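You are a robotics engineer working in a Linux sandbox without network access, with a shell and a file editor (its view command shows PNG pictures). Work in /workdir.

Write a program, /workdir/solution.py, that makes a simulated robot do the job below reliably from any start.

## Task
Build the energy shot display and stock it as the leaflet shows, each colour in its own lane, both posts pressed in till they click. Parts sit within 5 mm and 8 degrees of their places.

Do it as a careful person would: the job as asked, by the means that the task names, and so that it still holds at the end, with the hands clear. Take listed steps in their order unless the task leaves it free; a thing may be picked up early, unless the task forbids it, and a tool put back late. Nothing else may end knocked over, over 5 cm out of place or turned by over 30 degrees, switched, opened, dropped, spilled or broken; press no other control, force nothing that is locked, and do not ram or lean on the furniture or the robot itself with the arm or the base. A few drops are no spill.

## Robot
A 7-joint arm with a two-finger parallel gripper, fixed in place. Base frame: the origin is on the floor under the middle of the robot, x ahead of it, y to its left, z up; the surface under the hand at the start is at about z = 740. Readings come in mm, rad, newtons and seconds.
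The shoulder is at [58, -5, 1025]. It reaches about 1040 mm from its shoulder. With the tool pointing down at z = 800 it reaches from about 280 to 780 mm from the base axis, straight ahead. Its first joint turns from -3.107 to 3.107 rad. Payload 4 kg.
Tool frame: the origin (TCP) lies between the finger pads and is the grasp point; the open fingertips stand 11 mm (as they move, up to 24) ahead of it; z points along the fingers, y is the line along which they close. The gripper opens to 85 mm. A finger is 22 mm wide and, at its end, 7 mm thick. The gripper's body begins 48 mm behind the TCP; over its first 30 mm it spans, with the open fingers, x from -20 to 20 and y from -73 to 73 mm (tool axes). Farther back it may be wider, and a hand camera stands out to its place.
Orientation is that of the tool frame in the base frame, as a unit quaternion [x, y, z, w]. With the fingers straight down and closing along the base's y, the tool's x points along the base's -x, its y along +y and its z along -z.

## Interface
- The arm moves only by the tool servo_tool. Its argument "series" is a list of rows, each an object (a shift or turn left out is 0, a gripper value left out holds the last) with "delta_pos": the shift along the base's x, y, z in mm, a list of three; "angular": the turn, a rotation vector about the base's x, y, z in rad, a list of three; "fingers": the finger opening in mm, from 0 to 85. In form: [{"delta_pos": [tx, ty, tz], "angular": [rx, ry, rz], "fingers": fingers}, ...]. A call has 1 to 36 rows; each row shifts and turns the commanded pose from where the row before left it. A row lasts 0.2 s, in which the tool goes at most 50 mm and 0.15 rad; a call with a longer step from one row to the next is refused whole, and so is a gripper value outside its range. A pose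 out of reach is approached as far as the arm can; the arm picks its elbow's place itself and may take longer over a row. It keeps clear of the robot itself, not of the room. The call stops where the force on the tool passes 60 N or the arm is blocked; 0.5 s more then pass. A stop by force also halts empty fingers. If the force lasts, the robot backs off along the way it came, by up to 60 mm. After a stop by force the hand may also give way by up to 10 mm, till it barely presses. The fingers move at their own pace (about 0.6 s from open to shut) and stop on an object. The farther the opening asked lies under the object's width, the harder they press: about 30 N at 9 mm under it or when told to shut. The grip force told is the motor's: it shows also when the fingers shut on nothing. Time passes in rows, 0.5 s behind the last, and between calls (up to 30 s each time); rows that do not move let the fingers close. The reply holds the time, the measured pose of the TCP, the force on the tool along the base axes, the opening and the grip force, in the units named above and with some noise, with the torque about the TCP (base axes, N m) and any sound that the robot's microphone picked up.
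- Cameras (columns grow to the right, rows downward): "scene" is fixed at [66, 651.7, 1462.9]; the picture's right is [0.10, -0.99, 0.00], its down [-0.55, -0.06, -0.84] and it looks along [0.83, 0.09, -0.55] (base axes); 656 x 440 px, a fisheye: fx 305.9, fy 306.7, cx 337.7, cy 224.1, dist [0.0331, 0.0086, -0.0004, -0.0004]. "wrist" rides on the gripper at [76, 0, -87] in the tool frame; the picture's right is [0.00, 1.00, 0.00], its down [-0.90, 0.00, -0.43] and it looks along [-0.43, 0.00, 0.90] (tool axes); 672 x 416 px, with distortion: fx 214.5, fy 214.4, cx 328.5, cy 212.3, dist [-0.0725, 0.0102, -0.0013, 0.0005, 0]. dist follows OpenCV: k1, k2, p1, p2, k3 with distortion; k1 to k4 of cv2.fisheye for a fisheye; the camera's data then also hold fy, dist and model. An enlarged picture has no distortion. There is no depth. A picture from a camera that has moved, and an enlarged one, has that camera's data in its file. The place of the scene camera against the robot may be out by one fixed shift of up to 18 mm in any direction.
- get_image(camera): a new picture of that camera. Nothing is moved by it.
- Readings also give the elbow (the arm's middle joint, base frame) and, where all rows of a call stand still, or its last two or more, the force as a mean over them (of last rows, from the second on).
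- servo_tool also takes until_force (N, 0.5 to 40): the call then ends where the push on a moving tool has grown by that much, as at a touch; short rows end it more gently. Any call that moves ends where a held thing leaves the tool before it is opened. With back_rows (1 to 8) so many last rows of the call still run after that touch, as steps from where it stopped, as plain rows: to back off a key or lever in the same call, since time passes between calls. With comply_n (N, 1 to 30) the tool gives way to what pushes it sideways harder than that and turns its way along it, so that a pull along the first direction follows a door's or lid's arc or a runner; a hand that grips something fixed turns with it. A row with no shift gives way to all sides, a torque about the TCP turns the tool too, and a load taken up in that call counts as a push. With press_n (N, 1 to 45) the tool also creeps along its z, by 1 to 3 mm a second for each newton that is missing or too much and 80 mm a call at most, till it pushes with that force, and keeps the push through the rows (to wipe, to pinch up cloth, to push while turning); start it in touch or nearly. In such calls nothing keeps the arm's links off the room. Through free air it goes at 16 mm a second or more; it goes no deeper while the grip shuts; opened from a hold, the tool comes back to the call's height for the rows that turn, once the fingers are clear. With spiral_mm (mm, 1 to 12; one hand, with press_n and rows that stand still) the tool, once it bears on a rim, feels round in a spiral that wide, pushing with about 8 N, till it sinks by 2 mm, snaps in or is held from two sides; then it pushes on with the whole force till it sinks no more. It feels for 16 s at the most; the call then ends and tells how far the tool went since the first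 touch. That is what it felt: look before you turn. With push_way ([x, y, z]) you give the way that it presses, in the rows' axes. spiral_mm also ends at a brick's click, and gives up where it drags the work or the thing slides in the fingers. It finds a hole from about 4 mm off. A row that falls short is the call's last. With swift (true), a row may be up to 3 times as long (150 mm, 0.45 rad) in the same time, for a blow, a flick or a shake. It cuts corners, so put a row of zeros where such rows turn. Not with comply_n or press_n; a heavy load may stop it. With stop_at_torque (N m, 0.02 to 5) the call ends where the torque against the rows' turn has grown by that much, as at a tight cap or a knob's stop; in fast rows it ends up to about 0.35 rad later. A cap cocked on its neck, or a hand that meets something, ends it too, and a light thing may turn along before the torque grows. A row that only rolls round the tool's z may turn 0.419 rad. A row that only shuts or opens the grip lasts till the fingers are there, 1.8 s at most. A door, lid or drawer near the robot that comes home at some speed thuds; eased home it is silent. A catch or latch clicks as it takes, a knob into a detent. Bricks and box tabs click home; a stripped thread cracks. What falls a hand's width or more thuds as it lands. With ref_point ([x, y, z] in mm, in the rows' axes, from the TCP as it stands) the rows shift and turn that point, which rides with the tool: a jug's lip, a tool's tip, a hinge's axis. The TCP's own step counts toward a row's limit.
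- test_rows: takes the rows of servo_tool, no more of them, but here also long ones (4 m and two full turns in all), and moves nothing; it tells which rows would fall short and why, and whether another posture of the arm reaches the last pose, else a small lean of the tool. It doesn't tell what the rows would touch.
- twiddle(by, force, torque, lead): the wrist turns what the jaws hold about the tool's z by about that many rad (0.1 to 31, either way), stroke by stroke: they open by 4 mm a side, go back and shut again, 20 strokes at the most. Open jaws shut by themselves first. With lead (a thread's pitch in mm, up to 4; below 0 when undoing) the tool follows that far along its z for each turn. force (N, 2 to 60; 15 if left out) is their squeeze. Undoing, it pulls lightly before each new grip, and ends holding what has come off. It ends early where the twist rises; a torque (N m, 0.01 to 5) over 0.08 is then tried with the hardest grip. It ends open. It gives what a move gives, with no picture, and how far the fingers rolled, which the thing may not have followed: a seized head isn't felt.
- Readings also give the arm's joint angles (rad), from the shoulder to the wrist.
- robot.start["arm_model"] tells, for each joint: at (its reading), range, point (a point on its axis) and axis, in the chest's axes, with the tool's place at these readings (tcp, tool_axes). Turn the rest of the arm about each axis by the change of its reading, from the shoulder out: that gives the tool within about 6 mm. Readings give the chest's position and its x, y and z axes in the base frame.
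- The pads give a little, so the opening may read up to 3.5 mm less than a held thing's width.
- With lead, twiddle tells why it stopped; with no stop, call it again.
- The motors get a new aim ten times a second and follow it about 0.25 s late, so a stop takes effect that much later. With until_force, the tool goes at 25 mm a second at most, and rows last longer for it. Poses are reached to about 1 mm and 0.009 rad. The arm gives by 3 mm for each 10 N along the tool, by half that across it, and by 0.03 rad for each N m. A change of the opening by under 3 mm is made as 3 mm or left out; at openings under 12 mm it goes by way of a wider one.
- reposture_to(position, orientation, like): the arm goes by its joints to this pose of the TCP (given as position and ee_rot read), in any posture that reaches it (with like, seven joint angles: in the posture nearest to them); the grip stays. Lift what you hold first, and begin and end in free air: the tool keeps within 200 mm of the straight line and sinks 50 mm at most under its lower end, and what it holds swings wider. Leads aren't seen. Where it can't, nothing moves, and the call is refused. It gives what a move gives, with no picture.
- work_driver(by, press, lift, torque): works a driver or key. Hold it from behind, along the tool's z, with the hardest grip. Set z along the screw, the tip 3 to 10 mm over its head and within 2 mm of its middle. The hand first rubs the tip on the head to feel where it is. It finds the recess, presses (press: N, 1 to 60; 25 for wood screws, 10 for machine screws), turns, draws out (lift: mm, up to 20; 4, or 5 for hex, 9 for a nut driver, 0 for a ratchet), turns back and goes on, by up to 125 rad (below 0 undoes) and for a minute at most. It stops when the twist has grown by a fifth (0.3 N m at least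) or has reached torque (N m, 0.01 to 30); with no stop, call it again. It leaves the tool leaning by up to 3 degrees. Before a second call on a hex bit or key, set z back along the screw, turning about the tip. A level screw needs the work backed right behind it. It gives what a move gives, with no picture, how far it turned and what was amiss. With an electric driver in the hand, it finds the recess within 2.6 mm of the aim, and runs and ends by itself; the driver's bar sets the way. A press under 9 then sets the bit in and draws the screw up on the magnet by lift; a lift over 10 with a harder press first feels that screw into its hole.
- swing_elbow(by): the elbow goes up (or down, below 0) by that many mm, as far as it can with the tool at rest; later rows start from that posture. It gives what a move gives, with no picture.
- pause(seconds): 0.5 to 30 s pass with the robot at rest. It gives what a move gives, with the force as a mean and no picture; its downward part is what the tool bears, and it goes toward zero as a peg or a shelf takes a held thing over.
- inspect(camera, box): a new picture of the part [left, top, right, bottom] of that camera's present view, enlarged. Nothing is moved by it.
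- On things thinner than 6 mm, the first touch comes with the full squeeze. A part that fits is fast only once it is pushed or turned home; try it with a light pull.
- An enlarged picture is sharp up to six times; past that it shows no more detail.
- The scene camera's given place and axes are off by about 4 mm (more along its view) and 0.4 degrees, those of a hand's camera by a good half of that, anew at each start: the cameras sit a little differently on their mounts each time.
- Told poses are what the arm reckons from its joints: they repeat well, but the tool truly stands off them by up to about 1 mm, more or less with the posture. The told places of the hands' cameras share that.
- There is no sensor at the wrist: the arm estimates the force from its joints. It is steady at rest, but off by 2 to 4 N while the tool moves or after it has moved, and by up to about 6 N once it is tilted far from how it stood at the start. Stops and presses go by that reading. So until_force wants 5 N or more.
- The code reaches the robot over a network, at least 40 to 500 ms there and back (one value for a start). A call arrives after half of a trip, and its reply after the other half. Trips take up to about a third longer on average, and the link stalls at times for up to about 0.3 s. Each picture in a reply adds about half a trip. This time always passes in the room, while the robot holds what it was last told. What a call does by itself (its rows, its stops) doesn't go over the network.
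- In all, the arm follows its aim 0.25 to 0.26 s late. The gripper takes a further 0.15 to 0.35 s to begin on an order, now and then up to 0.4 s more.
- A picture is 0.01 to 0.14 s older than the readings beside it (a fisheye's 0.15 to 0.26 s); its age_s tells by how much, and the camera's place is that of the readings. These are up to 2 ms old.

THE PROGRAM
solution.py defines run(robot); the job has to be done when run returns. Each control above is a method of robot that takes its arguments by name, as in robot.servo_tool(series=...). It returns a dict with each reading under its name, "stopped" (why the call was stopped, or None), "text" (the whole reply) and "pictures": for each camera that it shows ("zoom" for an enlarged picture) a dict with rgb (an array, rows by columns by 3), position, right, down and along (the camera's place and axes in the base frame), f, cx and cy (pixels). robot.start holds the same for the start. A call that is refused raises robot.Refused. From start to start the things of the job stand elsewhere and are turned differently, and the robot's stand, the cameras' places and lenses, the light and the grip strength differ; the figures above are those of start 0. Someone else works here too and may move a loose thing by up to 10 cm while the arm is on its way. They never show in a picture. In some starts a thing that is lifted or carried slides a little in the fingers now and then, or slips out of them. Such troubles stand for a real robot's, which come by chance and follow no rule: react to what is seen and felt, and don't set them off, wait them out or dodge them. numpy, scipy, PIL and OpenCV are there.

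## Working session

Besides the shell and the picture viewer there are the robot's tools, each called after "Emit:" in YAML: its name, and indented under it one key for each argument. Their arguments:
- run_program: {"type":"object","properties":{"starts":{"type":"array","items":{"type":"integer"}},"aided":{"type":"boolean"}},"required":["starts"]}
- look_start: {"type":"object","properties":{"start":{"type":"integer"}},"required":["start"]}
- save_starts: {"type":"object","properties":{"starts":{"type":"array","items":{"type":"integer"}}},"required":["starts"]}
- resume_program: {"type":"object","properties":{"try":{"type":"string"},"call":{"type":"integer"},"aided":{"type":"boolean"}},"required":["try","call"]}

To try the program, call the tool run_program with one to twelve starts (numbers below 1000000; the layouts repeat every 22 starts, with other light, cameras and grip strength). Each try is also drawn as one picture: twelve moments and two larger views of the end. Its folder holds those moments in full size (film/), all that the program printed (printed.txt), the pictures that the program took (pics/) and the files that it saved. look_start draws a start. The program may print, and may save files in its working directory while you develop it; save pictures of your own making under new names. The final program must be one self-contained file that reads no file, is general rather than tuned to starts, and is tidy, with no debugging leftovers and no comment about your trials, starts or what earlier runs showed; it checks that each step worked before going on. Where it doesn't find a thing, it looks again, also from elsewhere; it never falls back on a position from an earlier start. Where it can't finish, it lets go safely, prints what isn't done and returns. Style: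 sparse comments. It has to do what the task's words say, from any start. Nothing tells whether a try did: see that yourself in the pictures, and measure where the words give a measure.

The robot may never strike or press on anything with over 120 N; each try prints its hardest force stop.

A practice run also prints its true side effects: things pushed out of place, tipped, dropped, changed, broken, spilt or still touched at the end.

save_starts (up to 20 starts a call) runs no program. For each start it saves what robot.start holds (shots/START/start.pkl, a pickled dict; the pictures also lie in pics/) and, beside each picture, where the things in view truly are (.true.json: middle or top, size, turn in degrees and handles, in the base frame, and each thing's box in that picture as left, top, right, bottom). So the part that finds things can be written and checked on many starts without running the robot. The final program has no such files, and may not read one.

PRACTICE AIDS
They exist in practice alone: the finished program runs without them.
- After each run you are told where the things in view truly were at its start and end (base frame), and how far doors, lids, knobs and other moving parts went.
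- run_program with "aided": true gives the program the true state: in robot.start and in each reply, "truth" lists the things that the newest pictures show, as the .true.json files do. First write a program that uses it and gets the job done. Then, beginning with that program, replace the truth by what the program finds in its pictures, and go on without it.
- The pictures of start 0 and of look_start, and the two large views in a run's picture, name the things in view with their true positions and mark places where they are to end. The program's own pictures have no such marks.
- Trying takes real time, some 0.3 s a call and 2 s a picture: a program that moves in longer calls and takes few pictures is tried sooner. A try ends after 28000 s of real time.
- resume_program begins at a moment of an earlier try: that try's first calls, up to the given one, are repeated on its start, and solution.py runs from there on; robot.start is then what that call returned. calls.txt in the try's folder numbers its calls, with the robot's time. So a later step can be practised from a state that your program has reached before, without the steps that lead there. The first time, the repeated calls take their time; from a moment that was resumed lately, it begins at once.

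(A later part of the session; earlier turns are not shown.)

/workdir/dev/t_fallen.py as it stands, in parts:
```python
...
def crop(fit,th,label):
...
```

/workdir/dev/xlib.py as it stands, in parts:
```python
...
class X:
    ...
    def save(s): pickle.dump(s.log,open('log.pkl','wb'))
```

Emit:
run_program:
  starts: [20,21,86,87,96,97,98,99,100,101]

```text
start 20: the program ran to its end; ended at 843 s after 400 calls; force stops 0; side effects: none; picture: runs/034_start20/film.png
truly, at the start (base frame, mm): display foot middle [468.0, 154.0, 758.0], turned -98.0 degrees; lane divider middle [463.0, 544.0, 777.0], turned 4.0 degrees; lane divider middle [466.0, 494.0, 777.0], turned 4.0 degrees; lane divider middle [469.0, 444.0, 777.0], turned 4.0 degrees; lane divider middle [472.0, 394.0, 777.0], turned 4.0 degrees; yellow panel middle [582.0, 477.0, 790.0], turned -86.0 degrees; header sign middle [283.0, 157.0, 769.0], turned -95.0 degrees; orange shot bottle middle [329.0, -99.0, 791.0], turned -66.0 degrees; orange shot bottle middle [680.0, -135.0, 791.0], turned 91.0 degrees; orange shot bottle middle [272.0, -153.0, 791.0], turned -2.0 degrees; green price tag middle [363.0, 374.0, 774.0], turned -86.0 degrees; green shot bottle middle [542.0, -119.0, 791.0], turned -107.0 degrees; green shot bottle middle [422.0, -70.0, 791.0], turned 84.0 degrees; green shot bottle middle [608.0, -153.0, 791.0], turned -132.0 degrees; purple shot bottle middle [373.0, -263.0, 791.0], turned 81.0 degrees; purple shot bottle middle [527.0, -51.0, 791.0], turned -165.0 degrees
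truly, at the end (base frame, mm): display foot middle [468.0, 154.0, 758.0], turned -98.0 degrees; lane divider middle [448.0, 36.0, 778.0], turned -8.0 degrees; lane divider middle [459.0, 115.0, 778.0], turned -8.0 degrees; lane divider middle [470.0, 194.0, 778.0], turned -8.0 degrees; lane divider middle [481.0, 273.0, 778.0], turned -8.0 degrees; yellow panel middle [545.0, 143.0, 791.0], turned 82.0 degrees; header sign middle [555.0, 141.0, 910.0], turned -98.0 degrees; orange price tag middle [390.0, 245.0, 775.0], turned 82.0 degrees; orange shot bottle middle [520.0, 227.0, 797.0], turned -104.0 degrees; orange shot bottle middle [430.0, 239.0, 797.0], turned 98.0 degrees; orange shot bottle middle [475.0, 233.0, 797.0], turned 65.0 degrees; green price tag middle [378.0, 166.0, 775.0], turned 82.0 degrees; green shot bottle middle [510.0, 147.0, 797.0], turned -40.0 degrees; green shot bottle middle [464.0, 154.0, 797.0], turned -180.0 degrees; green shot bottle middle [419.0, 161.0, 797.0], turned -80.0 degrees; purple price tag middle [367.0, 87.0, 775.0], turned 82.0 degrees
The display is built and stocked.

start 21: the program ran to its end; ended at 1016 s after 442 calls; force stops 0; side effects: none; picture: runs/034_start21/film.png
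truly, at the start (base frame, mm): display foot middle [268.0, 524.0, 764.0], turned 51.0 degrees; lane divider middle [-24.0, 757.0, 783.0], turned 58.0 degrees; lane divider middle [19.0, 731.0, 783.0], turned 58.0 degrees; lane divider middle [61.0, 705.0, 783.0], turned 58.0 degrees; lane divider middle [104.0, 678.0, 783.0], turned 58.0 degrees; yellow panel middle [100.0, 816.0, 796.0], turned -32.0 degrees; header sign middle [197.0, 338.0, 775.0], turned -45.0 degrees; orange price tag middle [-36.0, 594.0, 780.0], turned -32.0 degrees; orange shot bottle middle [368.0, 196.0, 797.0], turned -37.0 degrees; orange shot bottle middle [612.0, 263.0, 797.0], turned -116.0 degrees; orange shot bottle middle [455.0, 728.0, 797.0], turned -139.0 degrees; green price tag middle [57.0, 578.0, 780.0], turned -32.0 degrees; green shot bottle middle [417.0, 470.0, 797.0], turned -117.0 degrees; green shot bottle middle [381.0, 323.0, 797.0], turned -38.0 degrees; green shot bottle middle [683.0, 434.0, 797.0], turned -53.0 degrees; purple price tag middle [-92.0, 670.0, 780.0], turned -32.0 degrees
truly, at the end (base frame, mm): display foot middle [268.0, 524.0, 764.0], turned 51.0 degrees; lane divider middle [347.0, 614.0, 784.0], turned 141.0 degrees; lane divider middle [296.0, 552.0, 784.0], turned 141.0 degrees; lane divider middle [245.0, 490.0, 784.0], turned 141.0 degrees; lane divider middle [194.0, 428.0, 784.0], turned 141.0 degrees; yellow panel middle [208.0, 572.0, 797.0], turned -129.0 degrees; header sign middle [199.0, 579.0, 916.0], turned 51.0 degrees; orange price tag middle [286.0, 405.0, 781.0], turned -129.0 degrees; orange shot bottle middle [220.0, 459.0, 803.0], turned -16.0 degrees; orange shot bottle middle [184.0, 488.0, 803.0], turned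 -79.0 degrees; orange shot bottle middle [255.0, 430.0, 803.0], turned -74.0 degrees; green price tag middle [338.0, 467.0, 781.0], turned -129.0 degrees; green shot bottle middle [235.0, 551.0, 803.0], turned 175.0 degrees; green shot bottle middle [271.0, 521.0, 803.0], turned -32.0 degrees; green shot bottle middle [307.0, 492.0, 803.0], turned 28.0 degrees; purple price tag middle [388.0, 528.0, 781.0], turned -129.0 degrees
The display is built and stocked.

start 86: the program ran to its end; ended at 850 s after 401 calls; force stops 0; side effects: none; picture: runs/034_start86/film.png
truly, at the start (base frame, mm): display foot middle [468.0, 154.0, 758.0], turned -98.0 degrees; lane divider middle [463.0, 544.0, 777.0], turned 4.0 degrees; lane divider middle [466.0, 494.0, 777.0], turned 4.0 degrees; lane divider middle [469.0, 444.0, 777.0], turned 4.0 degrees; lane divider middle [472.0, 394.0, 777.0], turned 4.0 degrees; yellow panel middle [582.0, 477.0, 790.0], turned -86.0 degrees; header sign middle [283.0, 157.0, 769.0], turned -95.0 degrees; orange price tag middle [323.0, 460.0, 774.0], turned -86.0 degrees; orange shot bottle middle [329.0, -99.0, 791.0], turned -66.0 degrees; orange shot bottle middle [680.0, -135.0, 791.0], turned 91.0 degrees; orange shot bottle middle [272.0, -153.0, 791.0], turned -2.0 degrees; green price tag middle [363.0, 374.0, 774.0], turned -86.0 degrees; green shot bottle middle [542.0, -119.0, 791.0], turned -107.0 degrees; green shot bottle middle [422.0, -70.0, 791.0], turned 84.0 degrees; green shot bottle middle [608.0, -153.0, 791.0], turned -132.0 degrees; purple price tag middle [352.0, 550.0, 774.0], turned -86.0 degrees
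truly, at the end (base frame, mm): display foot middle [468.0, 154.0, 758.0], turned -98.0 degrees; lane divider middle [448.0, 35.0, 778.0], turned -8.0 degrees; lane divider middle [459.0, 114.0, 778.0], turned -8.0 degrees; lane divider middle [470.0, 194.0, 778.0], turned -8.0 degrees; lane divider middle [481.0, 272.0, 778.0], turned -8.0 degrees; yellow panel middle [547.0, 143.0, 791.0], turned 82.0 degrees; header sign middle [556.0, 141.0, 910.0], turned -98.0 degrees; orange price tag middle [390.0, 245.0, 775.0], turned 82.0 degrees; orange shot bottle middle [521.0, 226.0, 797.0], turned -103.0 degrees; orange shot bottle middle [430.0, 239.0, 797.0], turned 99.0 degrees; orange shot bottle middle [475.0, 233.0, 797.0], turned 66.0 degrees; green price tag middle [378.0, 166.0, 775.0], turned 82.0 degrees; green shot bottle middle [510.0, 148.0, 797.0], turned -39.0 degrees; green shot bottle middle [464.0, 154.0, 797.0], turned -179.0 degrees; green shot bottle middle [419.0, 161.0, 797.0], turned -79.0 degrees; purple price tag middle [367.0, 87.0, 775.0], turned 82.0 degrees
The display is built and stocked.

start 87: the program ran to its end; ended at 999 s after 431 calls; force stops 0; side effects: none; picture: runs/034_start87/film.png
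truly, at the start (base frame, mm): display foot middle [268.0, 524.0, 764.0], turned 51.0 degrees; lane divider middle [-24.0, 757.0, 783.0], turned 58.0 degrees; lane divider middle [19.0, 731.0, 783.0], turned 58.0 degrees; lane divider middle [61.0, 705.0, 783.0], turned 58.0 degrees; lane divider middle [104.0, 678.0, 783.0], turned 58.0 degrees; yellow panel middle [100.0, 816.0, 796.0], turned -32.0 degrees; header sign middle [197.0, 338.0, 775.0], turned -45.0 degrees; orange price tag middle [-36.0, 594.0, 780.0], turned -32.0 degrees; orange shot bottle middle [368.0, 196.0, 797.0], turned -37.0 degrees; orange shot bottle middle [612.0, 263.0, 797.0], turned -116.0 degrees; orange shot bottle middle [455.0, 728.0, 797.0], turned -139.0 degrees; green price tag middle [57.0, 578.0, 780.0], turned -32.0 degrees; green shot bottle middle [417.0, 470.0, 797.0], turned -117.0 degrees; green shot bottle middle [381.0, 323.0, 797.0], turned -38.0 degrees; green shot bottle middle [683.0, 434.0, 797.0], turned -53.0 degrees; purple price tag middle [-92.0, 670.0, 780.0], turned -32.0 degrees
truly, at the end (base frame, mm): display foot middle [268.0, 524.0, 764.0], turned 51.0 degrees; lane divider middle [347.0, 614.0, 784.0], turned 141.0 degrees; lane divider middle [295.0, 552.0, 784.0], turned 141.0 degrees; lane divider middle [246.0, 490.0, 784.0], turned 141.0 degrees; lane divider middle [194.0, 428.0, 784.0], turned 141.0 degrees; yellow panel middle [207.0, 573.0, 797.0], turned -129.0 degrees; header sign middle [199.0, 579.0, 916.0], turned 51.0 degrees; orange price tag middle [286.0, 405.0, 781.0], turned -130.0 degrees; orange shot bottle middle [220.0, 459.0, 803.0], turned -16.0 degrees; orange shot bottle middle [184.0, 488.0, 803.0], turned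 -95.0 degrees; orange shot bottle middle [255.0, 430.0, 803.0], turned -74.0 degrees; green price tag middle [338.0, 467.0, 781.0], turned -129.0 degrees; green shot bottle middle [235.0, 551.0, 803.0], turned -172.0 degrees; green shot bottle middle [270.0, 521.0, 803.0], turned -32.0 degrees; green shot bottle middle [306.0, 493.0, 803.0], turned 28.0 degrees; purple price tag middle [389.0, 529.0, 781.0], turned -129.0 degrees
The display is built and stocked.

start 96: the program ran to its end; ended at 1108 s after 525 calls; force stops 0; side effects: none; picture: runs/034_start96/film.png
truly, at the start (base frame, mm): display foot middle [347.0, 443.0, 762.0], turned -40.0 degrees; lane divider middle [22.0, 741.0, 781.0], turned 52.0 degrees; lane divider middle [62.0, 710.0, 781.0], turned 52.0 degrees; lane divider middle [101.0, 679.0, 781.0], turned 52.0 degrees; lane divider middle [140.0, 648.0, 781.0], turned 52.0 degrees; yellow panel middle [152.0, 784.0, 794.0], turned -38.0 degrees; header sign middle [186.0, 351.0, 773.0], turned -54.0 degrees; orange price tag middle [-9.0, 580.0, 778.0], turned -38.0 degrees; orange shot bottle middle [568.0, 373.0, 795.0], turned 116.0 degrees; orange shot bottle middle [580.0, 272.0, 795.0], turned -21.0 degrees; orange shot bottle middle [590.0, 591.0, 795.0], turned -23.0 degrees; green price tag middle [82.0, 553.0, 778.0], turned -38.0 degrees; green shot bottle middle [428.0, 173.0, 795.0], turned -79.0 degrees; green shot bottle middle [579.0, 175.0, 795.0], turned 166.0 degrees; green shot bottle middle [726.0, 365.0, 795.0], turned -178.0 degrees; purple price tag middle [-56.0, 662.0, 778.0], turned -38.0 degrees
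truly, at the end (base frame, mm): display foot middle [347.0, 443.0, 762.0], turned -40.0 degrees; lane divider middle [437.0, 363.0, 782.0], turned 50.0 degrees; lane divider middle [375.0, 414.0, 782.0], turned 50.0 degrees; lane divider middle [314.0, 466.0, 782.0], turned 50.0 degrees; lane divider middle [253.0, 517.0, 782.0], turned 50.0 degrees; yellow panel middle [396.0, 502.0, 796.0], turned 140.0 degrees; header sign middle [404.0, 511.0, 915.0], turned -40.0 degrees; orange price tag middle [228.0, 424.0, 779.0], turned 140.0 degrees; orange shot bottle middle [312.0, 526.0, 801.0], turned 92.0 degrees; orange shot bottle middle [283.0, 491.0, 801.0], turned 74.0 degrees; orange shot bottle middle [254.0, 456.0, 801.0], turned -147.0 degrees; green price tag middle [290.0, 374.0, 779.0], turned 140.0 degrees; green shot bottle middle [345.0, 440.0, 801.0], turned 32.0 degrees; green shot bottle middle [374.0, 476.0, 801.0], turned -114.0 degrees; green shot bottle middle [315.0, 404.0, 801.0], turned -127.0 degrees; purple price tag middle [351.0, 322.0, 779.0], turned 140.0 degrees
white divider: it slipped out of the fingers; looking again
orange bottle: it slipped out of the fingers; looking again
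The display is built and stocked.

start 97: the program ran to its end; ended at 931 s after 407 calls; force stops 0; side effects: none; picture: runs/034_start97/film.png
truly, at the start (base frame, mm): display foot middle [395.0, 395.0, 753.0], turned -51.0 degrees; lane divider middle [162.0, 723.0, 772.0], turned 32.0 degrees; lane divider middle [188.0, 681.0, 772.0], turned 32.0 degrees; lane divider middle [215.0, 638.0, 772.0], turned 32.0 degrees; lane divider middle [241.0, 595.0, 772.0], turned 32.0 degrees; yellow panel middle [300.0, 719.0, 785.0], turned -58.0 degrees; header sign middle [342.0, 200.0, 764.0], turned 129.0 degrees; orange price tag middle [78.0, 583.0, 769.0], turned -58.0 degrees; orange shot bottle middle [559.0, 130.0, 786.0], turned -105.0 degrees; orange shot bottle middle [583.0, 44.0, 786.0], turned -111.0 degrees; orange shot bottle middle [614.0, 226.0, 786.0], turned -34.0 degrees; green price tag middle [154.0, 527.0, 769.0], turned -58.0 degrees; green shot bottle middle [743.0, 270.0, 786.0], turned 179.0 degrees; green shot bottle middle [552.0, -61.0, 786.0], turned 41.0 degrees; green shot bottle middle [502.0, 520.0, 786.0], turned -39.0 degrees; purple price tag middle [62.0, 677.0, 769.0], turned -58.0 degrees
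truly, at the end (base frame, mm): display foot middle [395.0, 395.0, 753.0], turned -51.0 degrees; lane divider middle [467.0, 299.0, 773.0], turned 39.0 degrees; lane divider middle [417.0, 362.0, 773.0], turned 39.0 degrees; lane divider middle [367.0, 424.0, 773.0], turned 39.0 degrees; lane divider middle [317.0, 486.0, 773.0], turned 39.0 degrees; yellow panel middle [456.0, 444.0, 786.0], turned 129.0 degrees; header sign middle [464.0, 451.0, 905.0], turned -51.0 degrees; orange price tag middle [275.0, 401.0, 770.0], turned 129.0 degrees; orange shot bottle middle [341.0, 455.0, 792.0], turned 84.0 degrees; orange shot bottle middle [378.0, 484.0, 792.0], turned -118.0 degrees; orange shot bottle middle [306.0, 426.0, 792.0], turned 35.0 degrees; green price tag middle [324.0, 338.0, 770.0], turned 129.0 degrees; green shot bottle middle [356.0, 364.0, 792.0], turned -140.0 degrees; green shot bottle middle [391.0, 393.0, 792.0], turned 170.0 degrees; green shot bottle middle [428.0, 422.0, 792.0], turned -15.0 degrees; purple price tag middle [374.0, 276.0, 770.0], turned 129.0 degrees
The display is built and stocked.

start 98: the program ran to its end; ended at 912 s after 407 calls; force stops 0; side effects: none; picture: runs/034_start98/film.png
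truly, at the start (base frame, mm): display foot middle [406.0, 397.0, 747.0], turned -44.0 degrees; lane divider middle [158.0, 694.0, 766.0], turned 30.0 degrees; lane divider middle [183.0, 651.0, 766.0], turned 30.0 degrees; lane divider middle [209.0, 608.0, 766.0], turned 30.0 degrees; lane divider middle [234.0, 565.0, 766.0], turned 30.0 degrees; yellow panel middle [295.0, 688.0, 779.0], turned -60.0 degrees; header sign middle [284.0, 219.0, 758.0], turned -49.0 degrees; orange price tag middle [71.0, 556.0, 763.0], turned -60.0 degrees; orange shot bottle middle [814.0, 331.0, 780.0], turned -159.0 degrees; orange shot bottle middle [598.0, -16.0, 780.0], turned -141.0 degrees; orange shot bottle middle [714.0, 210.0, 780.0], turned 157.0 degrees; green price tag middle [146.0, 498.0, 763.0], turned -60.0 degrees; green shot bottle middle [521.0, 222.0, 780.0], turned -165.0 degrees; green shot bottle middle [432.0, 82.0, 780.0], turned 164.0 degrees; green shot bottle middle [712.0, -61.0, 780.0], turned 150.0 degrees; purple price tag middle [57.0, 650.0, 763.0], turned -60.0 degrees
truly, at the end (base frame, mm): display foot middle [406.0, 397.0, 747.0], turned -44.0 degrees; lane divider middle [490.0, 310.0, 767.0], turned 46.0 degrees; lane divider middle [432.0, 366.0, 767.0], turned 46.0 degrees; lane divider middle [375.0, 422.0, 767.0], turned 46.0 degrees; lane divider middle [317.0, 477.0, 767.0], turned 46.0 degrees; yellow panel middle [460.0, 453.0, 780.0], turned 136.0 degrees; header sign middle [467.0, 460.0, 899.0], turned -44.0 degrees; orange price tag middle [286.0, 387.0, 764.0], turned 136.0 degrees; orange shot bottle middle [314.0, 417.0, 786.0], turned -174.0 degrees; orange shot bottle middle [345.0, 449.0, 786.0], turned -20.0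 degrees; orange shot bottle middle [378.0, 482.0, 786.0], turned 142.0 degrees; green price tag middle [344.0, 331.0, 764.0], turned 136.0 degrees; green shot bottle middle [435.0, 427.0, 786.0], turned -119.0 degrees; green shot bottle middle [403.0, 394.0, 786.0], turned -30.0 degrees; green shot bottle middle [372.0, 361.0, 786.0], turned -149.0 degrees; purple price tag middle [401.0, 276.0, 764.0], turned 136.0 degrees
The display is built and stocked.

start 99: the program ran to its end; ended at 1102 s after 436 calls; force stops 0; side effects: none; picture: runs/034_start99/film.png
truly, at the start (base frame, mm): display foot middle [497.0, -30.0, 744.0], turned -84.0 degrees; lane divider middle [483.0, 393.0, 763.0], turned 10.0 degrees; lane divider middle [492.0, 344.0, 763.0], turned 10.0 degrees; lane divider middle [501.0, 295.0, 763.0], turned 10.0 degrees; lane divider middle [510.0, 246.0, 763.0], turned 10.0 degrees; yellow panel middle [609.0, 340.0, 776.0], turned -80.0 degrees; header sign middle [325.0, -104.0, 755.0], turned -85.0 degrees; orange price tag middle [354.0, 293.0, 760.0], turned -80.0 degrees; orange shot bottle middle [653.0, -314.0, 777.0], turned 129.0 degrees; orange shot bottle middle [347.0, -400.0, 777.0], turned -97.0 degrees; orange shot bottle middle [525.0, -300.0, 777.0], turned -31.0 degrees; green price tag middle [404.0, 213.0, 760.0], turned -80.0 degrees; green shot bottle middle [545.0, -383.0, 777.0], turned -36.0 degrees; green shot bottle middle [493.0, -231.0, 777.0], turned 17.0 degrees; green shot bottle middle [604.0, -485.0, 777.0], turned 168.0 degrees; purple price tag middle [372.0, 386.0, 760.0], turned -80.0 degrees
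truly, at the end (base frame, mm): display foot middle [497.0, -30.0, 744.0], turned -84.0 degrees; lane divider middle [507.0, -149.0, 764.0], turned 7.0 degrees; lane divider middle [498.0, -70.0, 764.0], turned 6.0 degrees; lane divider middle [489.0, 10.0, 764.0], turned 6.0 degrees; lane divider middle [480.0, 89.0, 764.0], turned 6.0 degrees; yellow panel middle [575.0, -22.0, 777.0], turned 96.0 degrees; header sign middle [585.0, -20.0, 896.0], turned -83.0 degrees; orange price tag middle [399.0, 40.0, 761.0], turned 97.0 degrees; orange shot bottle middle [439.0, 45.0, 783.0], turned -149.0 degrees; orange shot bottle middle [485.0, 50.0, 783.0], turned 72.0 degrees; orange shot bottle middle [530.0, 54.0, 783.0], turned -40.0 degrees; green price tag middle [408.0, -40.0, 761.0], turned 96.0 degrees; green shot bottle middle [539.0, -25.0, 783.0], turned 19.0 degrees; green shot bottle middle [494.0, -31.0, 783.0], turned -36.0 degrees; green shot bottle middle [448.0, -35.0, 783.0], turned -111.0 degrees; purple price tag middle [416.0, -119.0, 761.0], turned 96.0 degrees
red header: it isn't where it was; looking again
The display is built and stocked.

start 100: the program ran to its end; ended at 902 s after 424 calls; force stops 0; side effects: none; picture: runs/034_start100/film.png
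truly, at the start (base frame, mm): display foot middle [380.0, 377.0, 760.0], turned -54.0 degrees; lane divider middle [86.0, 671.0, 779.0], turned 65.0 degrees; lane divider middle [131.0, 650.0, 779.0], turned 65.0 degrees; lane divider middle [177.0, 629.0, 779.0], turned 65.0 degrees; lane divider middle [222.0, 608.0, 779.0], turned 65.0 degrees; yellow panel middle [203.0, 744.0, 792.0], turned -25.0 degrees; header sign middle [252.0, 215.0, 771.0], turned -50.0 degrees; orange price tag middle [93.0, 508.0, 776.0], turned -25.0 degrees; orange shot bottle middle [550.0, 463.0, 793.0], turned 134.0 degrees; orange shot bottle middle [466.0, 198.0, 793.0], turned -51.0 degrees; orange shot bottle middle [491.0, 34.0, 793.0], turned 127.0 degrees; green price tag middle [187.0, 503.0, 776.0], turned -25.0 degrees; green shot bottle middle [636.0, 264.0, 793.0], turned -131.0 degrees; green shot bottle middle [423.0, 115.0, 793.0], turned -37.0 degrees; green shot bottle middle [712.0, 186.0, 793.0], turned 36.0 degrees; purple price tag middle [28.0, 577.0, 776.0], turned -25.0 degrees
truly, at the end (base frame, mm): display foot middle [380.0, 377.0, 760.0], turned -54.0 degrees; lane divider middle [447.0, 277.0, 780.0], turned 36.0 degrees; lane divider middle [400.0, 342.0, 780.0], turned 36.0 degrees; lane divider middle [353.0, 407.0, 780.0], turned 36.0 degrees; lane divider middle [306.0, 472.0, 780.0], turned 36.0 degrees; yellow panel middle [443.0, 423.0, 793.0], turned -54.0 degrees; header sign middle [451.0, 429.0, 912.0], turned -54.0 degrees; orange price tag middle [260.0, 388.0, 777.0], turned 126.0 degrees; orange shot bottle middle [293.0, 413.0, 799.0], turned 170.0 degrees; orange shot bottle middle [366.0, 467.0, 799.0], turned -90.0 degrees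; orange shot bottle middle [330.0, 440.0, 799.0], turned -108.0 degrees; green price tag middle [307.0, 323.0, 777.0], turned 126.0 degrees; green shot bottle middle [414.0, 402.0, 799.0], turned -95.0 degrees; green shot bottle middle [376.0, 375.0, 799.0], turned 73.0 degrees; green shot bottle middle [340.0, 348.0, 799.0], turned 102.0 degrees; purple price tag middle [354.0, 259.0, 777.0], turned 126.0 degrees
The display is built and stocked.

start 101: the program ran to its end; ended at 887 s after 416 calls; force stops 0; side effects: none; picture: runs/034_start101/film.png
truly, at the start (base frame, mm): display foot middle [513.0, 131.0, 761.0], turned 172.0 degrees; lane divider middle [480.0, 567.0, 780.0], turned -9.0 degrees; lane divider middle [472.0, 518.0, 780.0], turned -9.0 degrees; lane divider middle [464.0, 469.0, 780.0], turned -9.0 degrees; lane divider middle [456.0, 419.0, 780.0], turned -9.0 degrees; yellow panel middle [581.0, 475.0, 793.0], turned -99.0 degrees; header sign middle [301.0, 139.0, 772.0], turned -91.0 degrees; orange price tag middle [325.0, 517.0, 777.0], turned -99.0 degrees; orange shot bottle middle [383.0, -170.0, 794.0], turned -135.0 degrees; orange shot bottle middle [563.0, -391.0, 794.0], turned 8.0 degrees; orange shot bottle middle [654.0, -127.0, 794.0], turned -38.0 degrees; green price tag middle [345.0, 424.0, 777.0], turned -99.0 degrees; green shot bottle middle [522.0, -205.0, 794.0], turned 171.0 degrees; green shot bottle middle [538.0, -61.0, 794.0], turned 96.0 degrees; green shot bottle middle [741.0, -341.0, 794.0], turned 18.0 degrees; purple price tag middle [374.0, 598.0, 777.0], turned -99.0 degrees
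truly, at the end (base frame, mm): display foot middle [513.0, 131.0, 761.0], turned 172.0 degrees; lane divider middle [395.0, 151.0, 781.0], turned 82.0 degrees; lane divider middle [474.0, 141.0, 781.0], turned 82.0 degrees; lane divider middle [553.0, 130.0, 781.0], turned 82.0 degrees; lane divider middle [633.0, 119.0, 781.0], turned 82.0 degrees; yellow panel middle [503.0, 54.0, 794.0], turned -8.0 degrees; header sign middle [501.0, 43.0, 913.0], turned 172.0 degrees; orange price tag middle [604.0, 209.0, 778.0], turned -8.0 degrees; orange shot bottle middle [593.0, 124.0, 800.0], turned -113.0 degrees; orange shot bottle middle [598.0, 170.0, 800.0], turned 61.0 degrees; orange shot bottle middle [586.0, 79.0, 800.0], turned 14.0 degrees; green price tag middle [525.0, 220.0, 778.0], turned -8.0 degrees; green shot bottle middle [507.0, 90.0, 800.0], turned 163.0 degrees; green shot bottle middle [514.0, 135.0, 800.0], turned 148.0 degrees; green shot bottle middle [521.0, 181.0, 800.0], turned -20.0 degrees; purple price tag middle [446.0, 231.0, 778.0], turned -8.0 degrees
purple bottle: it isn't where it was; looking again
The display is built and stocked.
```

```bash
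cd /workdir; ls runs/034_start20 runs/034_start20/film; python3 -c "
from PIL import Image
print(Image.open('runs/034_start20/film.png').size)
import glob
for f in sorted(glob.glob('runs/034_start20/film/*')): print(f, Image.open(f).size if f.endswith('png') or f.endswith('jpg') else '')
"; grep -il "leant" runs/034_*/printed.txt runs/034_*/calls.txt; for s in 20 21 86 87 96 97 98 99 100 101; do echo $s; cat runs/034_start$s/printed.txt | cut -c1-200 | head -5; done; tail -5 runs/034_start20/calls.txt | cut -c1-300
```

```text
runs/034_start20:
calls.txt
film
film.png
pics
printed.txt
solution.py

runs/034_start20/film:
00_0s.png
01_32s.png
02_56s.png
03_128s.png
04_160s.png
05_210s.png
06_261s.png
07_329s.png
08_413s.png
09_572s.png
10_710s.png
11_843s.png
(1280, 1000)
runs/034_start20/film/00_0s.png (640, 400)
runs/034_start20/film/01_32s.png (640, 400)
runs/034_start20/film/02_56s.png (640, 400)
runs/034_start20/film/03_128s.png (640, 400)
runs/034_start20/film/04_160s.png (640, 400)
runs/034_start20/film/05_210s.png (640, 400)
runs/034_start20/film/06_261s.png (640, 400)
runs/034_start20/film/07_329s.png (640, 400)
runs/034_start20/film/08_413s.png (640, 400)
runs/034_start20/film/09_572s.png (640, 400)
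runs/034_start20/film/10_710s.png (640, 400)
runs/034_start20/film/11_843s.png (640, 400)
20
The display is built and stocked.
21
The display is built and stocked.
86
The display is built and stocked.
87
The display is built and stocked.
96
white divider: it slipped out of the fingers; looking again
orange bottle: it slipped out of the fingers; looking again
The display is built and stocked.
97
The display is built and stocked.
98
The display is built and stocked.
99
red header: it isn't where it was; looking again
The display is built and stocked.
100
The display is built and stocked.
101
purple bottle: it isn't where it was; looking again
The display is built and stocked.
396 836.4 s servo_tool
397 837.9 s servo_tool
398 839.3 s servo_tool
399 840.1 s servo_tool
400 843.3 s servo_tool
```

View /workdir/runs/034_start21/film.png

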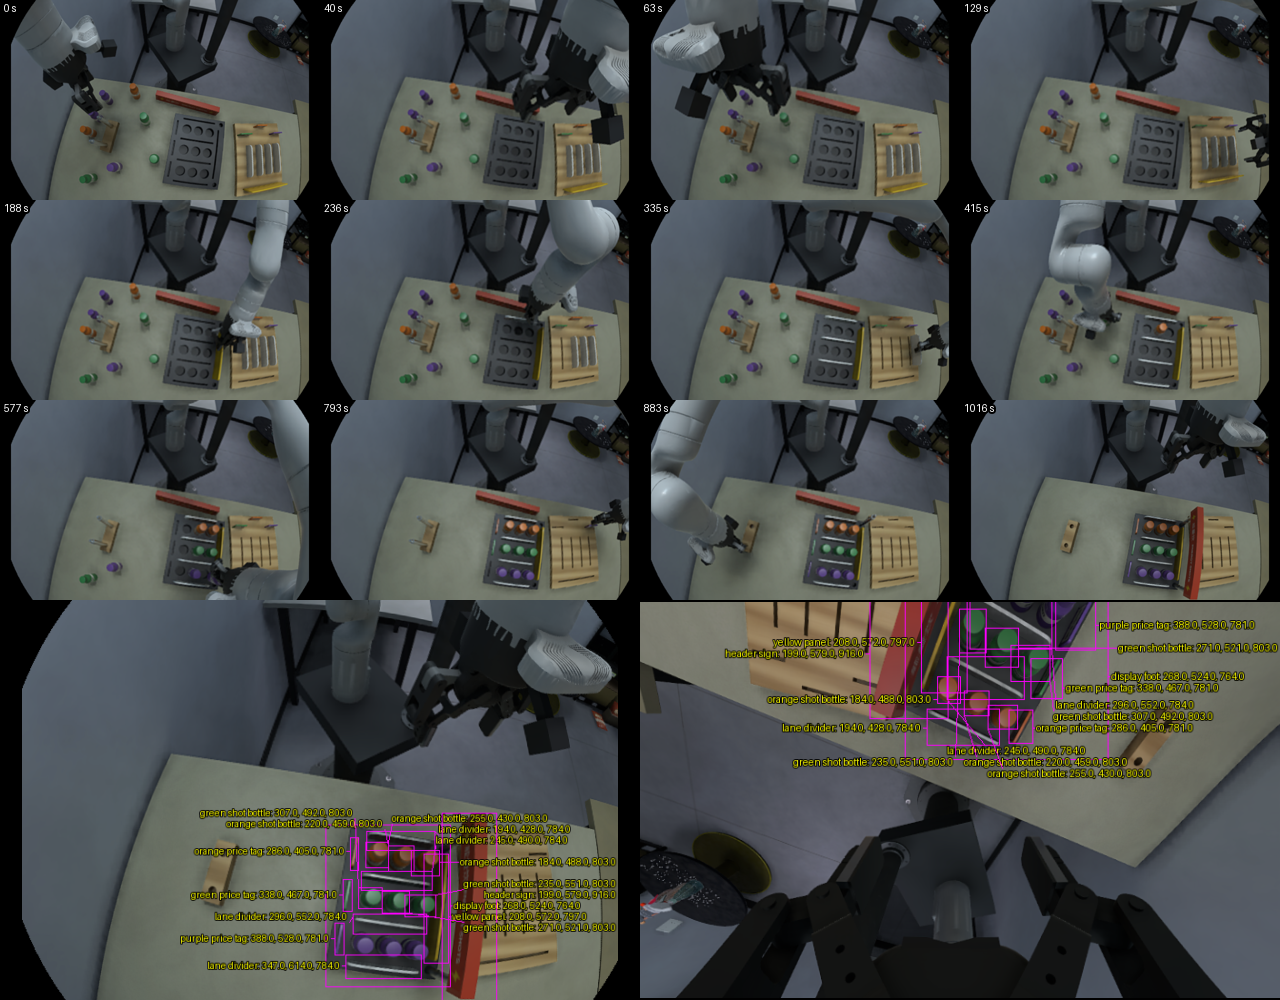

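```bash
cd /workdir && python3 -c "
from PIL import Image, ImageDraw
import glob
starts=[20,21,86,87,96,97,98,99,100,101]
for name,group in (('a',starts[:5]),('b',starts[5:])):
    M=Image.new('RGB',(1280,280*5))
    for i,s in enumerate(group):
        fs=sorted(glob.glob(f'runs/034_start{s}/film/*.png'))
        for j,f in enumerate((fs[0],fs[-1])):
            im=Image.open(f).convert('RGB').crop((0,120,640,400)); ImageDraw.Draw(im).text((30,5),str(s),fill='yellow')
            M.paste(im,(640*j,280*i))
    M.save(f'v/end_{name}.png')
print('ok')"
```

```text
ok
```

View /workdir/v/end_a.png

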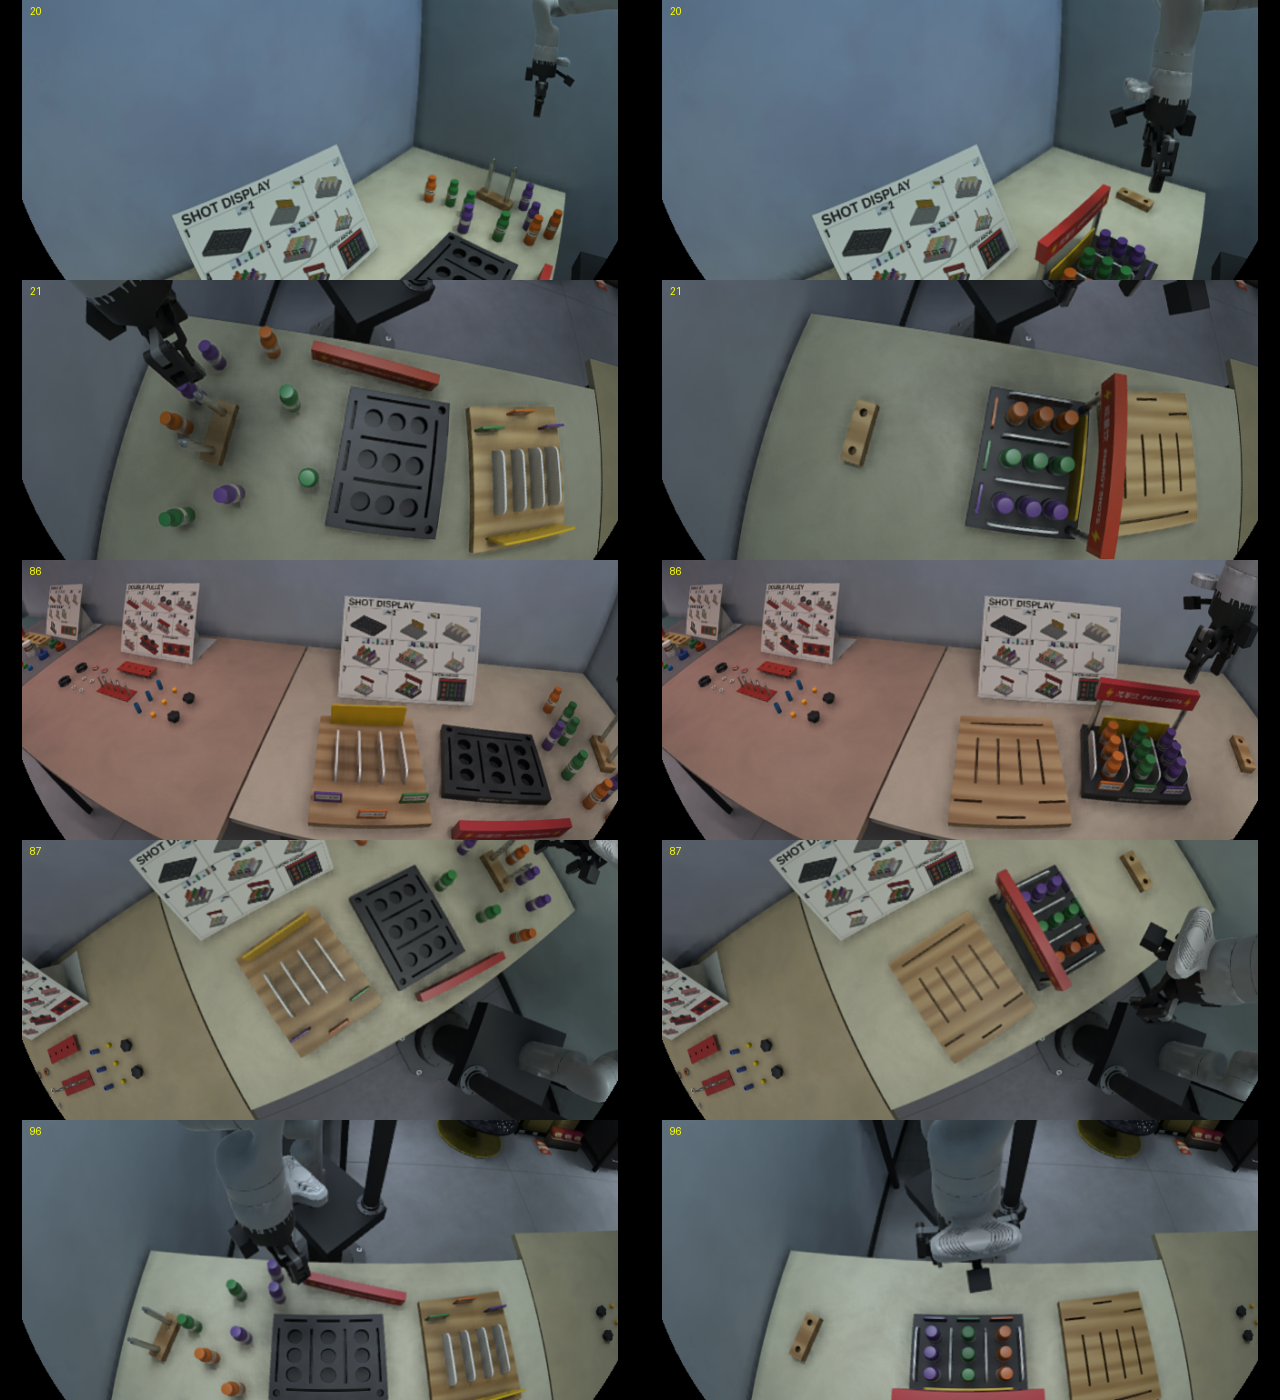

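View /workdir/v/end_b.png

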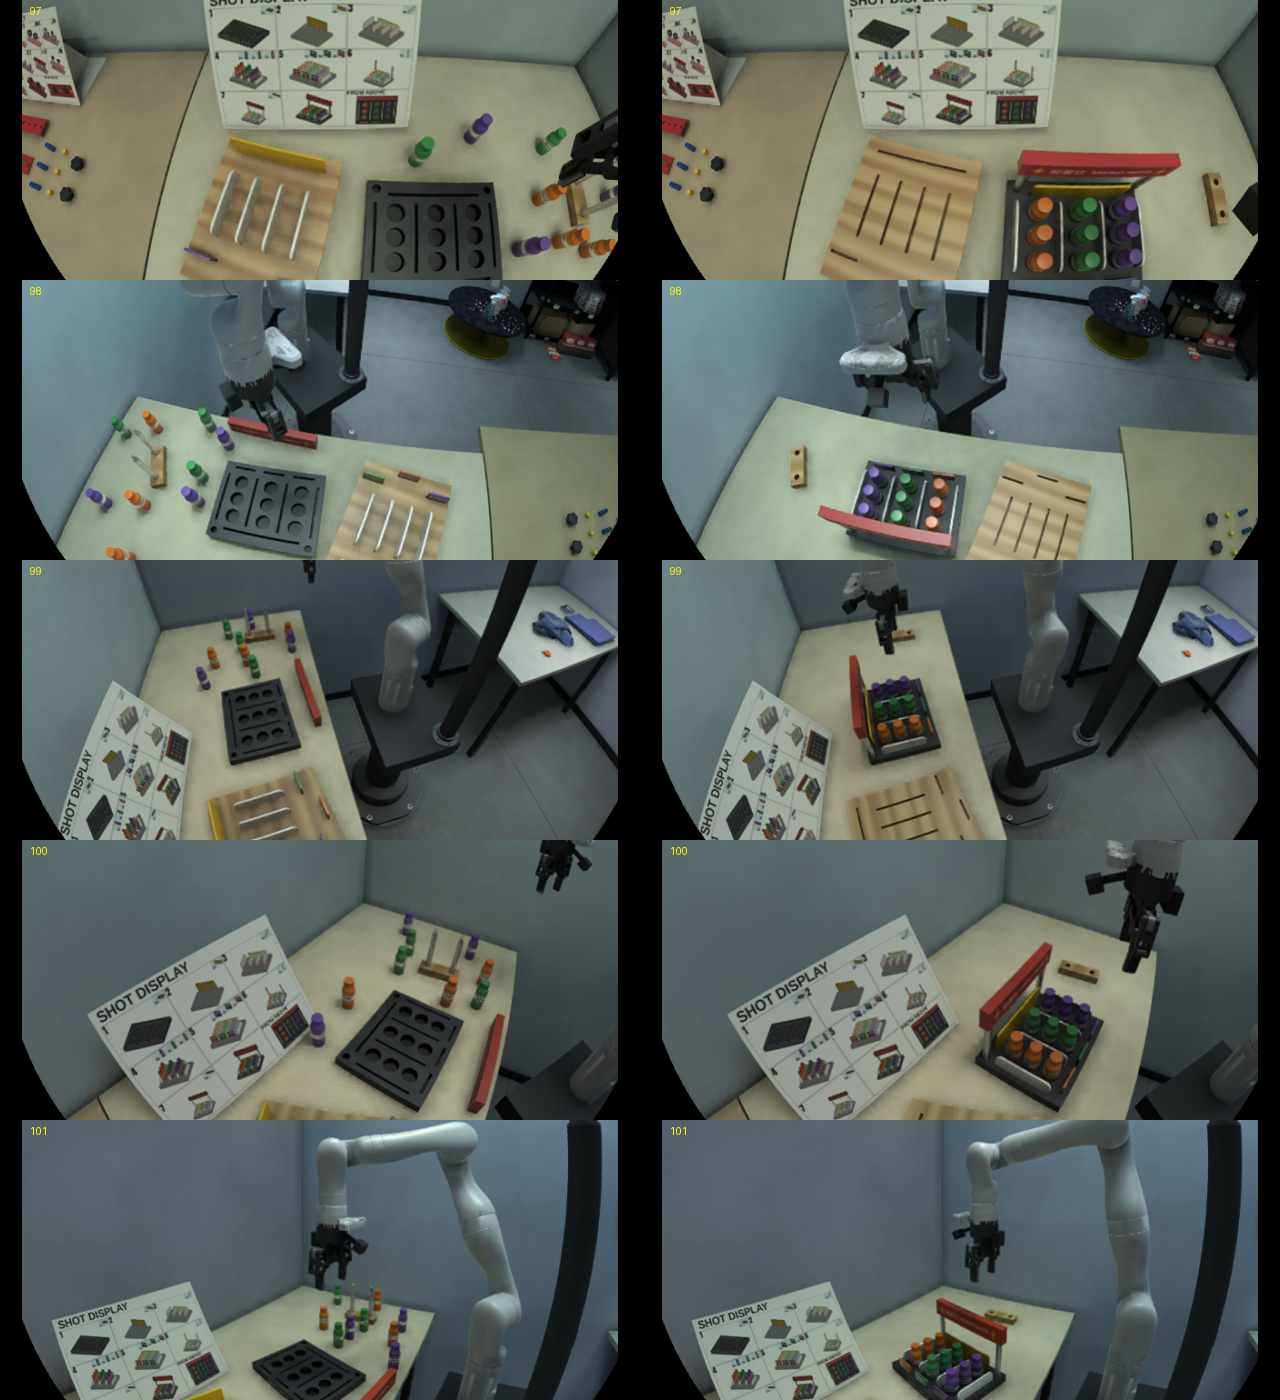

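```bash
cd /workdir && ls runs/034_start21/pics | head -60 | tr '\n' ' '; echo; cat runs/034_start21/pics/$(ls runs/034_start21/pics | grep json | sed -n 5p); echo; cat dev/lib.py; sed -n 1,140p dev/src/b_vision.py
```

```text
000_scene.json 000_scene.png 000_wrist.json 000_wrist.png 001_wrist.json 001_wrist.png 005_wrist.json 005_wrist.png 010_zoom.json 010_zoom.png 011_zoom.json 011_zoom.png 015_zoom.json 015_zoom.png 016_zoom.json 016_zoom.png 020_zoom.json 020_zoom.png 021_zoom.json 021_zoom.png 025_wrist.json 025_wrist.png 029_wrist.json 029_wrist.png 034_wrist.json 034_wrist.png 039_wrist.json 039_wrist.png 045_wrist.json 045_wrist.png 051_wrist.json 051_wrist.png 062_wrist.json 062_wrist.png 066_wrist.json 066_wrist.png 070_wrist.json 070_wrist.png 075_wrist.json 075_wrist.png 087_wrist.json 087_wrist.png 095_wrist.json 095_wrist.png 103_wrist.json 103_wrist.png 112_wrist.json 112_wrist.png 120_zoom.json 120_zoom.png 127_wrist.json 127_wrist.png 135_wrist.json 135_wrist.png 143_zoom.json 143_zoom.png 150_wrist.json 150_wrist.png 158_wrist.json 158_wrist.png 
{"position": [246.8, 527.3, 1043.5], "right": [0.0236, 0.9997, 0.0025], "down": [0.9408, -0.023, 0.3383], "along": [0.3382, -0.0056, -0.9411], "f": 420.9, "cx": 342.3, "cy": 358.3, "age_s": 0.098}
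import glob,pickle,json,os,sys,time
_src=''.join(open(f).read() for f in sorted(glob.glob('/workdir/dev/src/*.py')))
_src=_src.replace('self.pose = posed(values)','self.pose, self.change, self.found = posed(values), values[:6], found')
open('/tmp/sol_cat.py','w').write(_src)
exec(compile(_src,'/tmp/sol_cat.py','exec'))
np.set_printoptions(precision=2,suppress=True,linewidth=170)
from mont import mont
def truth(s):
    T={}
    for c in ('scene','wrist'):
        for t in json.load(open(f'/workdir/shots/{s}/pics/000_{c}.true.json'))['things']: T[(t['name'],tuple(t['centre']))]=t
    return list(T.values())
def overlay(fit,k=0,im=None,gain=0.7):
  for e,local in fit.found:
    if e.view is not fit.found[k][0].view: continue
    if im is None: im=np.uint8(255*(e.view.rgb/255)**gain*(0.75+0.25*e.view.free[...,None]))
    px=e.view.project(apply(fit.pose@local,e.points)); m=e.misses(fit.pose@local)
    for p,mi,t,sc in zip(px,m,e.trust,e.scale):
        c=(0,0,255) if t<0.25 else (0,255,0) if abs(mi)<max(0.8,0.3*sc) else (255,0,0)
        u,v=int(round(p[0])),int(round(p[1]))
        if 0<=u<im.shape[1] and 0<=v<im.shape[0]: im[max(v-1,0):v+1,max(u-1,0):u+1]=c
  return im
def survey(s):
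    d=pickle.load(open(glob.glob(f'/workdir/runs/0[01][09]_start{s}/survey.pkl')[0],'rb'))
    m=Mount(d['mount'])
    return m,[View(p,m,85) for p in d['wide']],[View(p,m,g) for p,g in d['cal']],d['truth']
def csurvey(s):
    m,W,C,T=survey(s); m.error,P=pickle.load(open('/workdir/dev/cal.pkl','rb'))[s]
    foot=Thing('foot','black',P); m.cast=colour_cast(C[1:],foot)
    return foot,W,C,T
def tpose(t): return flat(*t['centre'][:2],t['foot_top_z'][0],np.radians(t['yaw']))
def tri(views,pix,x0=(500,300,800)):
    from scipy.optimize import least_squares
    r=least_squares(lambda p:np.concatenate([v.project(p)-q for v,q in zip(views,pix)]),x0); return r.x,np.abs(r.fun).max()
def onplane(view,pix,P):
    from scipy.optimize import least_squares
    r=least_squares(lambda p:view.project(apply(P,(p[0],p[1],0)))-pix,(0,0)); return r.x
def bench_of(s):
    class A: pass
    a=A(); a.mount=Mount(pickle.load(open('/workdir/dev/mount.pkl','rb')))
    b=Bench(a); b.things=[Thing(*x) for x in pickle.load(open('/workdir/dev/things.pkl','rb'))[s]]
    b.foot=b.things[0]; b.table=b.foot.pose[2,3]; b.lanes=dict(zip(FLAVOURS,LANES))
    for t in b.things:
        if t.kind in('panel','divider','tag'): t.hand_to([x for x in b.things if x.kind=='rack'][0])
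        if t.kind=='post': t.hand_to([x for x in b.things if x.kind=='stand'][0])
    c=np.vstack([t.corners for t in b.things]); b.outline=c[ConvexHull(c[:,:2]).vertices]; a.load=None
    return b


# ---------------------------------------------------------------- pictures

# hue and its leeway in degrees, least saturation
COLOURS = {"red": (357, 16, 0.33), "orange": (21, 11, 0.45), "yellow": (44, 11, 0.58),
           "green": (128, 36, 0.24), "purple": (266, 30, 0.22), "wood": (35, 13, 0.26)}
# how likely it is that the background is lighter, and darker
SHADES = {"black": (1.0, 0.1), "white": (0.5, 1.0)}
FOOT_TINT = np.array([0.96, 1.0, 1.04])


def likeness(rgb, colour, valid):
    """For each pixel, 0 to 1: how much it looks like that colour. White is paler than the table, grey bluer."""
    if colour == "white":
        return np.clip(5 * rgb.min(axis=2) / np.percentile(rgb.min(axis=2)[valid], 70) - 5.4, 0, 1)
    if colour == "grey":
        return np.clip((rgb[..., 2] / rgb[..., :2].mean(axis=2) - 0.92) / 0.06, 0, 1)
    hue, saturation, value = cv2.split(cv2.cvtColor(rgb, cv2.COLOR_RGB2HSV))
    middle, leeway, least = COLOURS[colour]
    off = np.abs((hue - middle + 180) % 360 - 180)
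    return np.prod(np.clip([2.5 - 2 * off / leeway, 0.5 + (saturation - least) / 0.14, 20 * value - 1], 0, 1), axis=0)


class Lens:
    def __init__(self, picture):
        self.focal = np.array([picture["f"], picture.get("fy", picture["f"])], float)
        self.centre = np.array([picture["cx"], picture["cy"]], float)
        self.model = picture.get("model")
        self.dist = np.array(picture.get("dist", np.zeros(5)), float)
        self.size = np.array(picture["rgb"].shape[1::-1])

    def project(self, rays):
        plane = rays[..., :2] / np.maximum(rays[..., 2:], 1e-3)
        square = (plane ** 2).sum(axis=-1, keepdims=True)
        if self.model == "fisheye":
            radius = np.sqrt(square) + 1e-9
            angle = np.arctan(radius)
            plane = plane * angle / radius * np.polyval([*self.dist[3::-1], 1], angle ** 2)
        elif self.dist.any():
            k1, k2, p1, p2, k3 = self.dist
            square, skew = np.minimum(square, 9), np.array([p2, p1])
            plane = plane * (np.polyval([k3, k2, k1, 1], square) + 2 * (plane @ skew)[..., None].clip(-0.1, 0.1))
            plane = plane + square * skew
        return np.clip(plane * self.focal + self.centre, -2e4, 2e4)

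    def contains(self, pixels, border=2):
        return ((pixels >= border) & (pixels <= self.size - 1 - border)).all(axis=-1)


def told_pose(picture):
    pose = np.eye(4)
    axes = np.array([picture["right"], picture["down"], picture["along"]], float).T
    pose[:3, :3] = Rotation.from_matrix(axes).as_matrix()
    pose[:3, 3] = picture["position"]
    return pose


def sample(image, pixels):
    spots = np.float32(pixels).reshape(-1, 2)
    padded = np.zeros((-(-len(spots) // 1024) * 1024 or 1024, 2), np.float32)
    padded[:len(spots)] = spots
    values = cv2.remap(image, padded.reshape(-1, 1024, 2), None, cv2.INTER_LINEAR)
    return values.reshape(len(padded), -1)[:len(spots)].reshape(pixels.shape[:-1] + image.shape[2:])


class Mount:
    """Where a camera is said to sit on the tool, by how much that is out, and its colour cast."""

    def __init__(self, told):
        self.told, self.error, self.cast = told, np.eye(4), np.ones(3, np.float32)


class View:
    def __init__(self, picture, mount, gap):
        self.lens, self.told, self.mount = Lens(picture), told_pose(picture), mount
        self.rgb = np.float32(picture["rgb"])
        self.tool = self.told @ inv(self.mount.told)
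        self.free = np.ones(self.rgb.shape[:2], np.float32)
        self.layers = {}
        for box in hand_boxes(gap):
            if box.high[2] > -70:
                self.paint(self.free, apply(self.tool, Box(box.low - 1, box.high + 1).corners()), 0)

    @property
    def pose(self):
        return self.told @ self.mount.error

    @property
    def eye(self):
        return self.pose[:3, 3]

    def project(self, points):
        return self.lens.project(apply(inv(self.pose), points))

    def paint(self, image, corners, value):
        rays = apply(inv(self.pose), corners)
        if rays[:, 2].max() < 5:
            return
        rays /= np.maximum(rays[:, 2:], 1)
        rays[:, 2] = 1
        hull = rays[cv2.convexHull(np.float32(rays[:, :2]), returnPoints=False).ravel()]
        dense = np.linspace(hull, np.roll(hull, -1, axis=0), 12, axis=1).reshape(-1, 3)
        cv2.fillPoly(image, [np.int32(np.round(self.lens.project(dense)))], value)

    def unhidden(self, points, others, grow=2.0):
        clear = sample(self.free, self.project(points)) > 0.99
        for other in others:
            clear &= ~other.hides(self.eye, points, grow)
        return clear

    def likeness(self, colour):
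        if colour not in self.layers:
            smooth = (cv2.GaussianBlur(self.rgb, (0, 0), 0.9) + 0.1) / (255 * self.mount.cast)
            self.layers[colour] = np.float32(likeness(smooth, colour, self.free > 0))
        return self.layers[colour]


# ---------------------------------------------------------------- fitting outlines to edges

class Edges:
    """The picture edges that lie within a range (mm) of a thing's expected edges."""

    def __init__(self, view, thing, others, span):
        self.view, self.thing, pose = view, thing, thing.pose
        points, ways, marked = thing.shape.edges(apply(inv(pose), view.eye))
        world = apply(pose, points)
        pixels = view.project(world)
        scale = view.lens.focal[0] / np.maximum(apply(inv(view.pose), world)[:, 2], 30)
        keep = view.lens.contains(pixels, 5) & view.unhidden(world, others)
        points, ways, marked, pixels, scale = (a[keep] for a in (points, ways, marked, pixels, scale))
        along = unit(view.project(apply(pose, points + 0.2 * ways)) - pixels)
        self.points, self.normals, self.scale = points, along[:, ::-1] * (1, -1), scale
        self.at_end = np.abs(ways[:, 0]) < 0.5
        self.offsets, self.trust = np.zeros(len(points)), np.zeros(len(points))
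        # Points along one straight edge share their errors, so together they count as a few.
        sectors = np.int32(np.round(heading(along.T) * 8 / np.pi)) % 16
        self.shares = 1 / (1 + np.bincount(sectors, minlength=16)[sectors] / 12)
        if len(points):
            shift, self.trust = self.search(thing.colour, pixels, along, marked, np.clip(span * scale, 1.5, 60))
```

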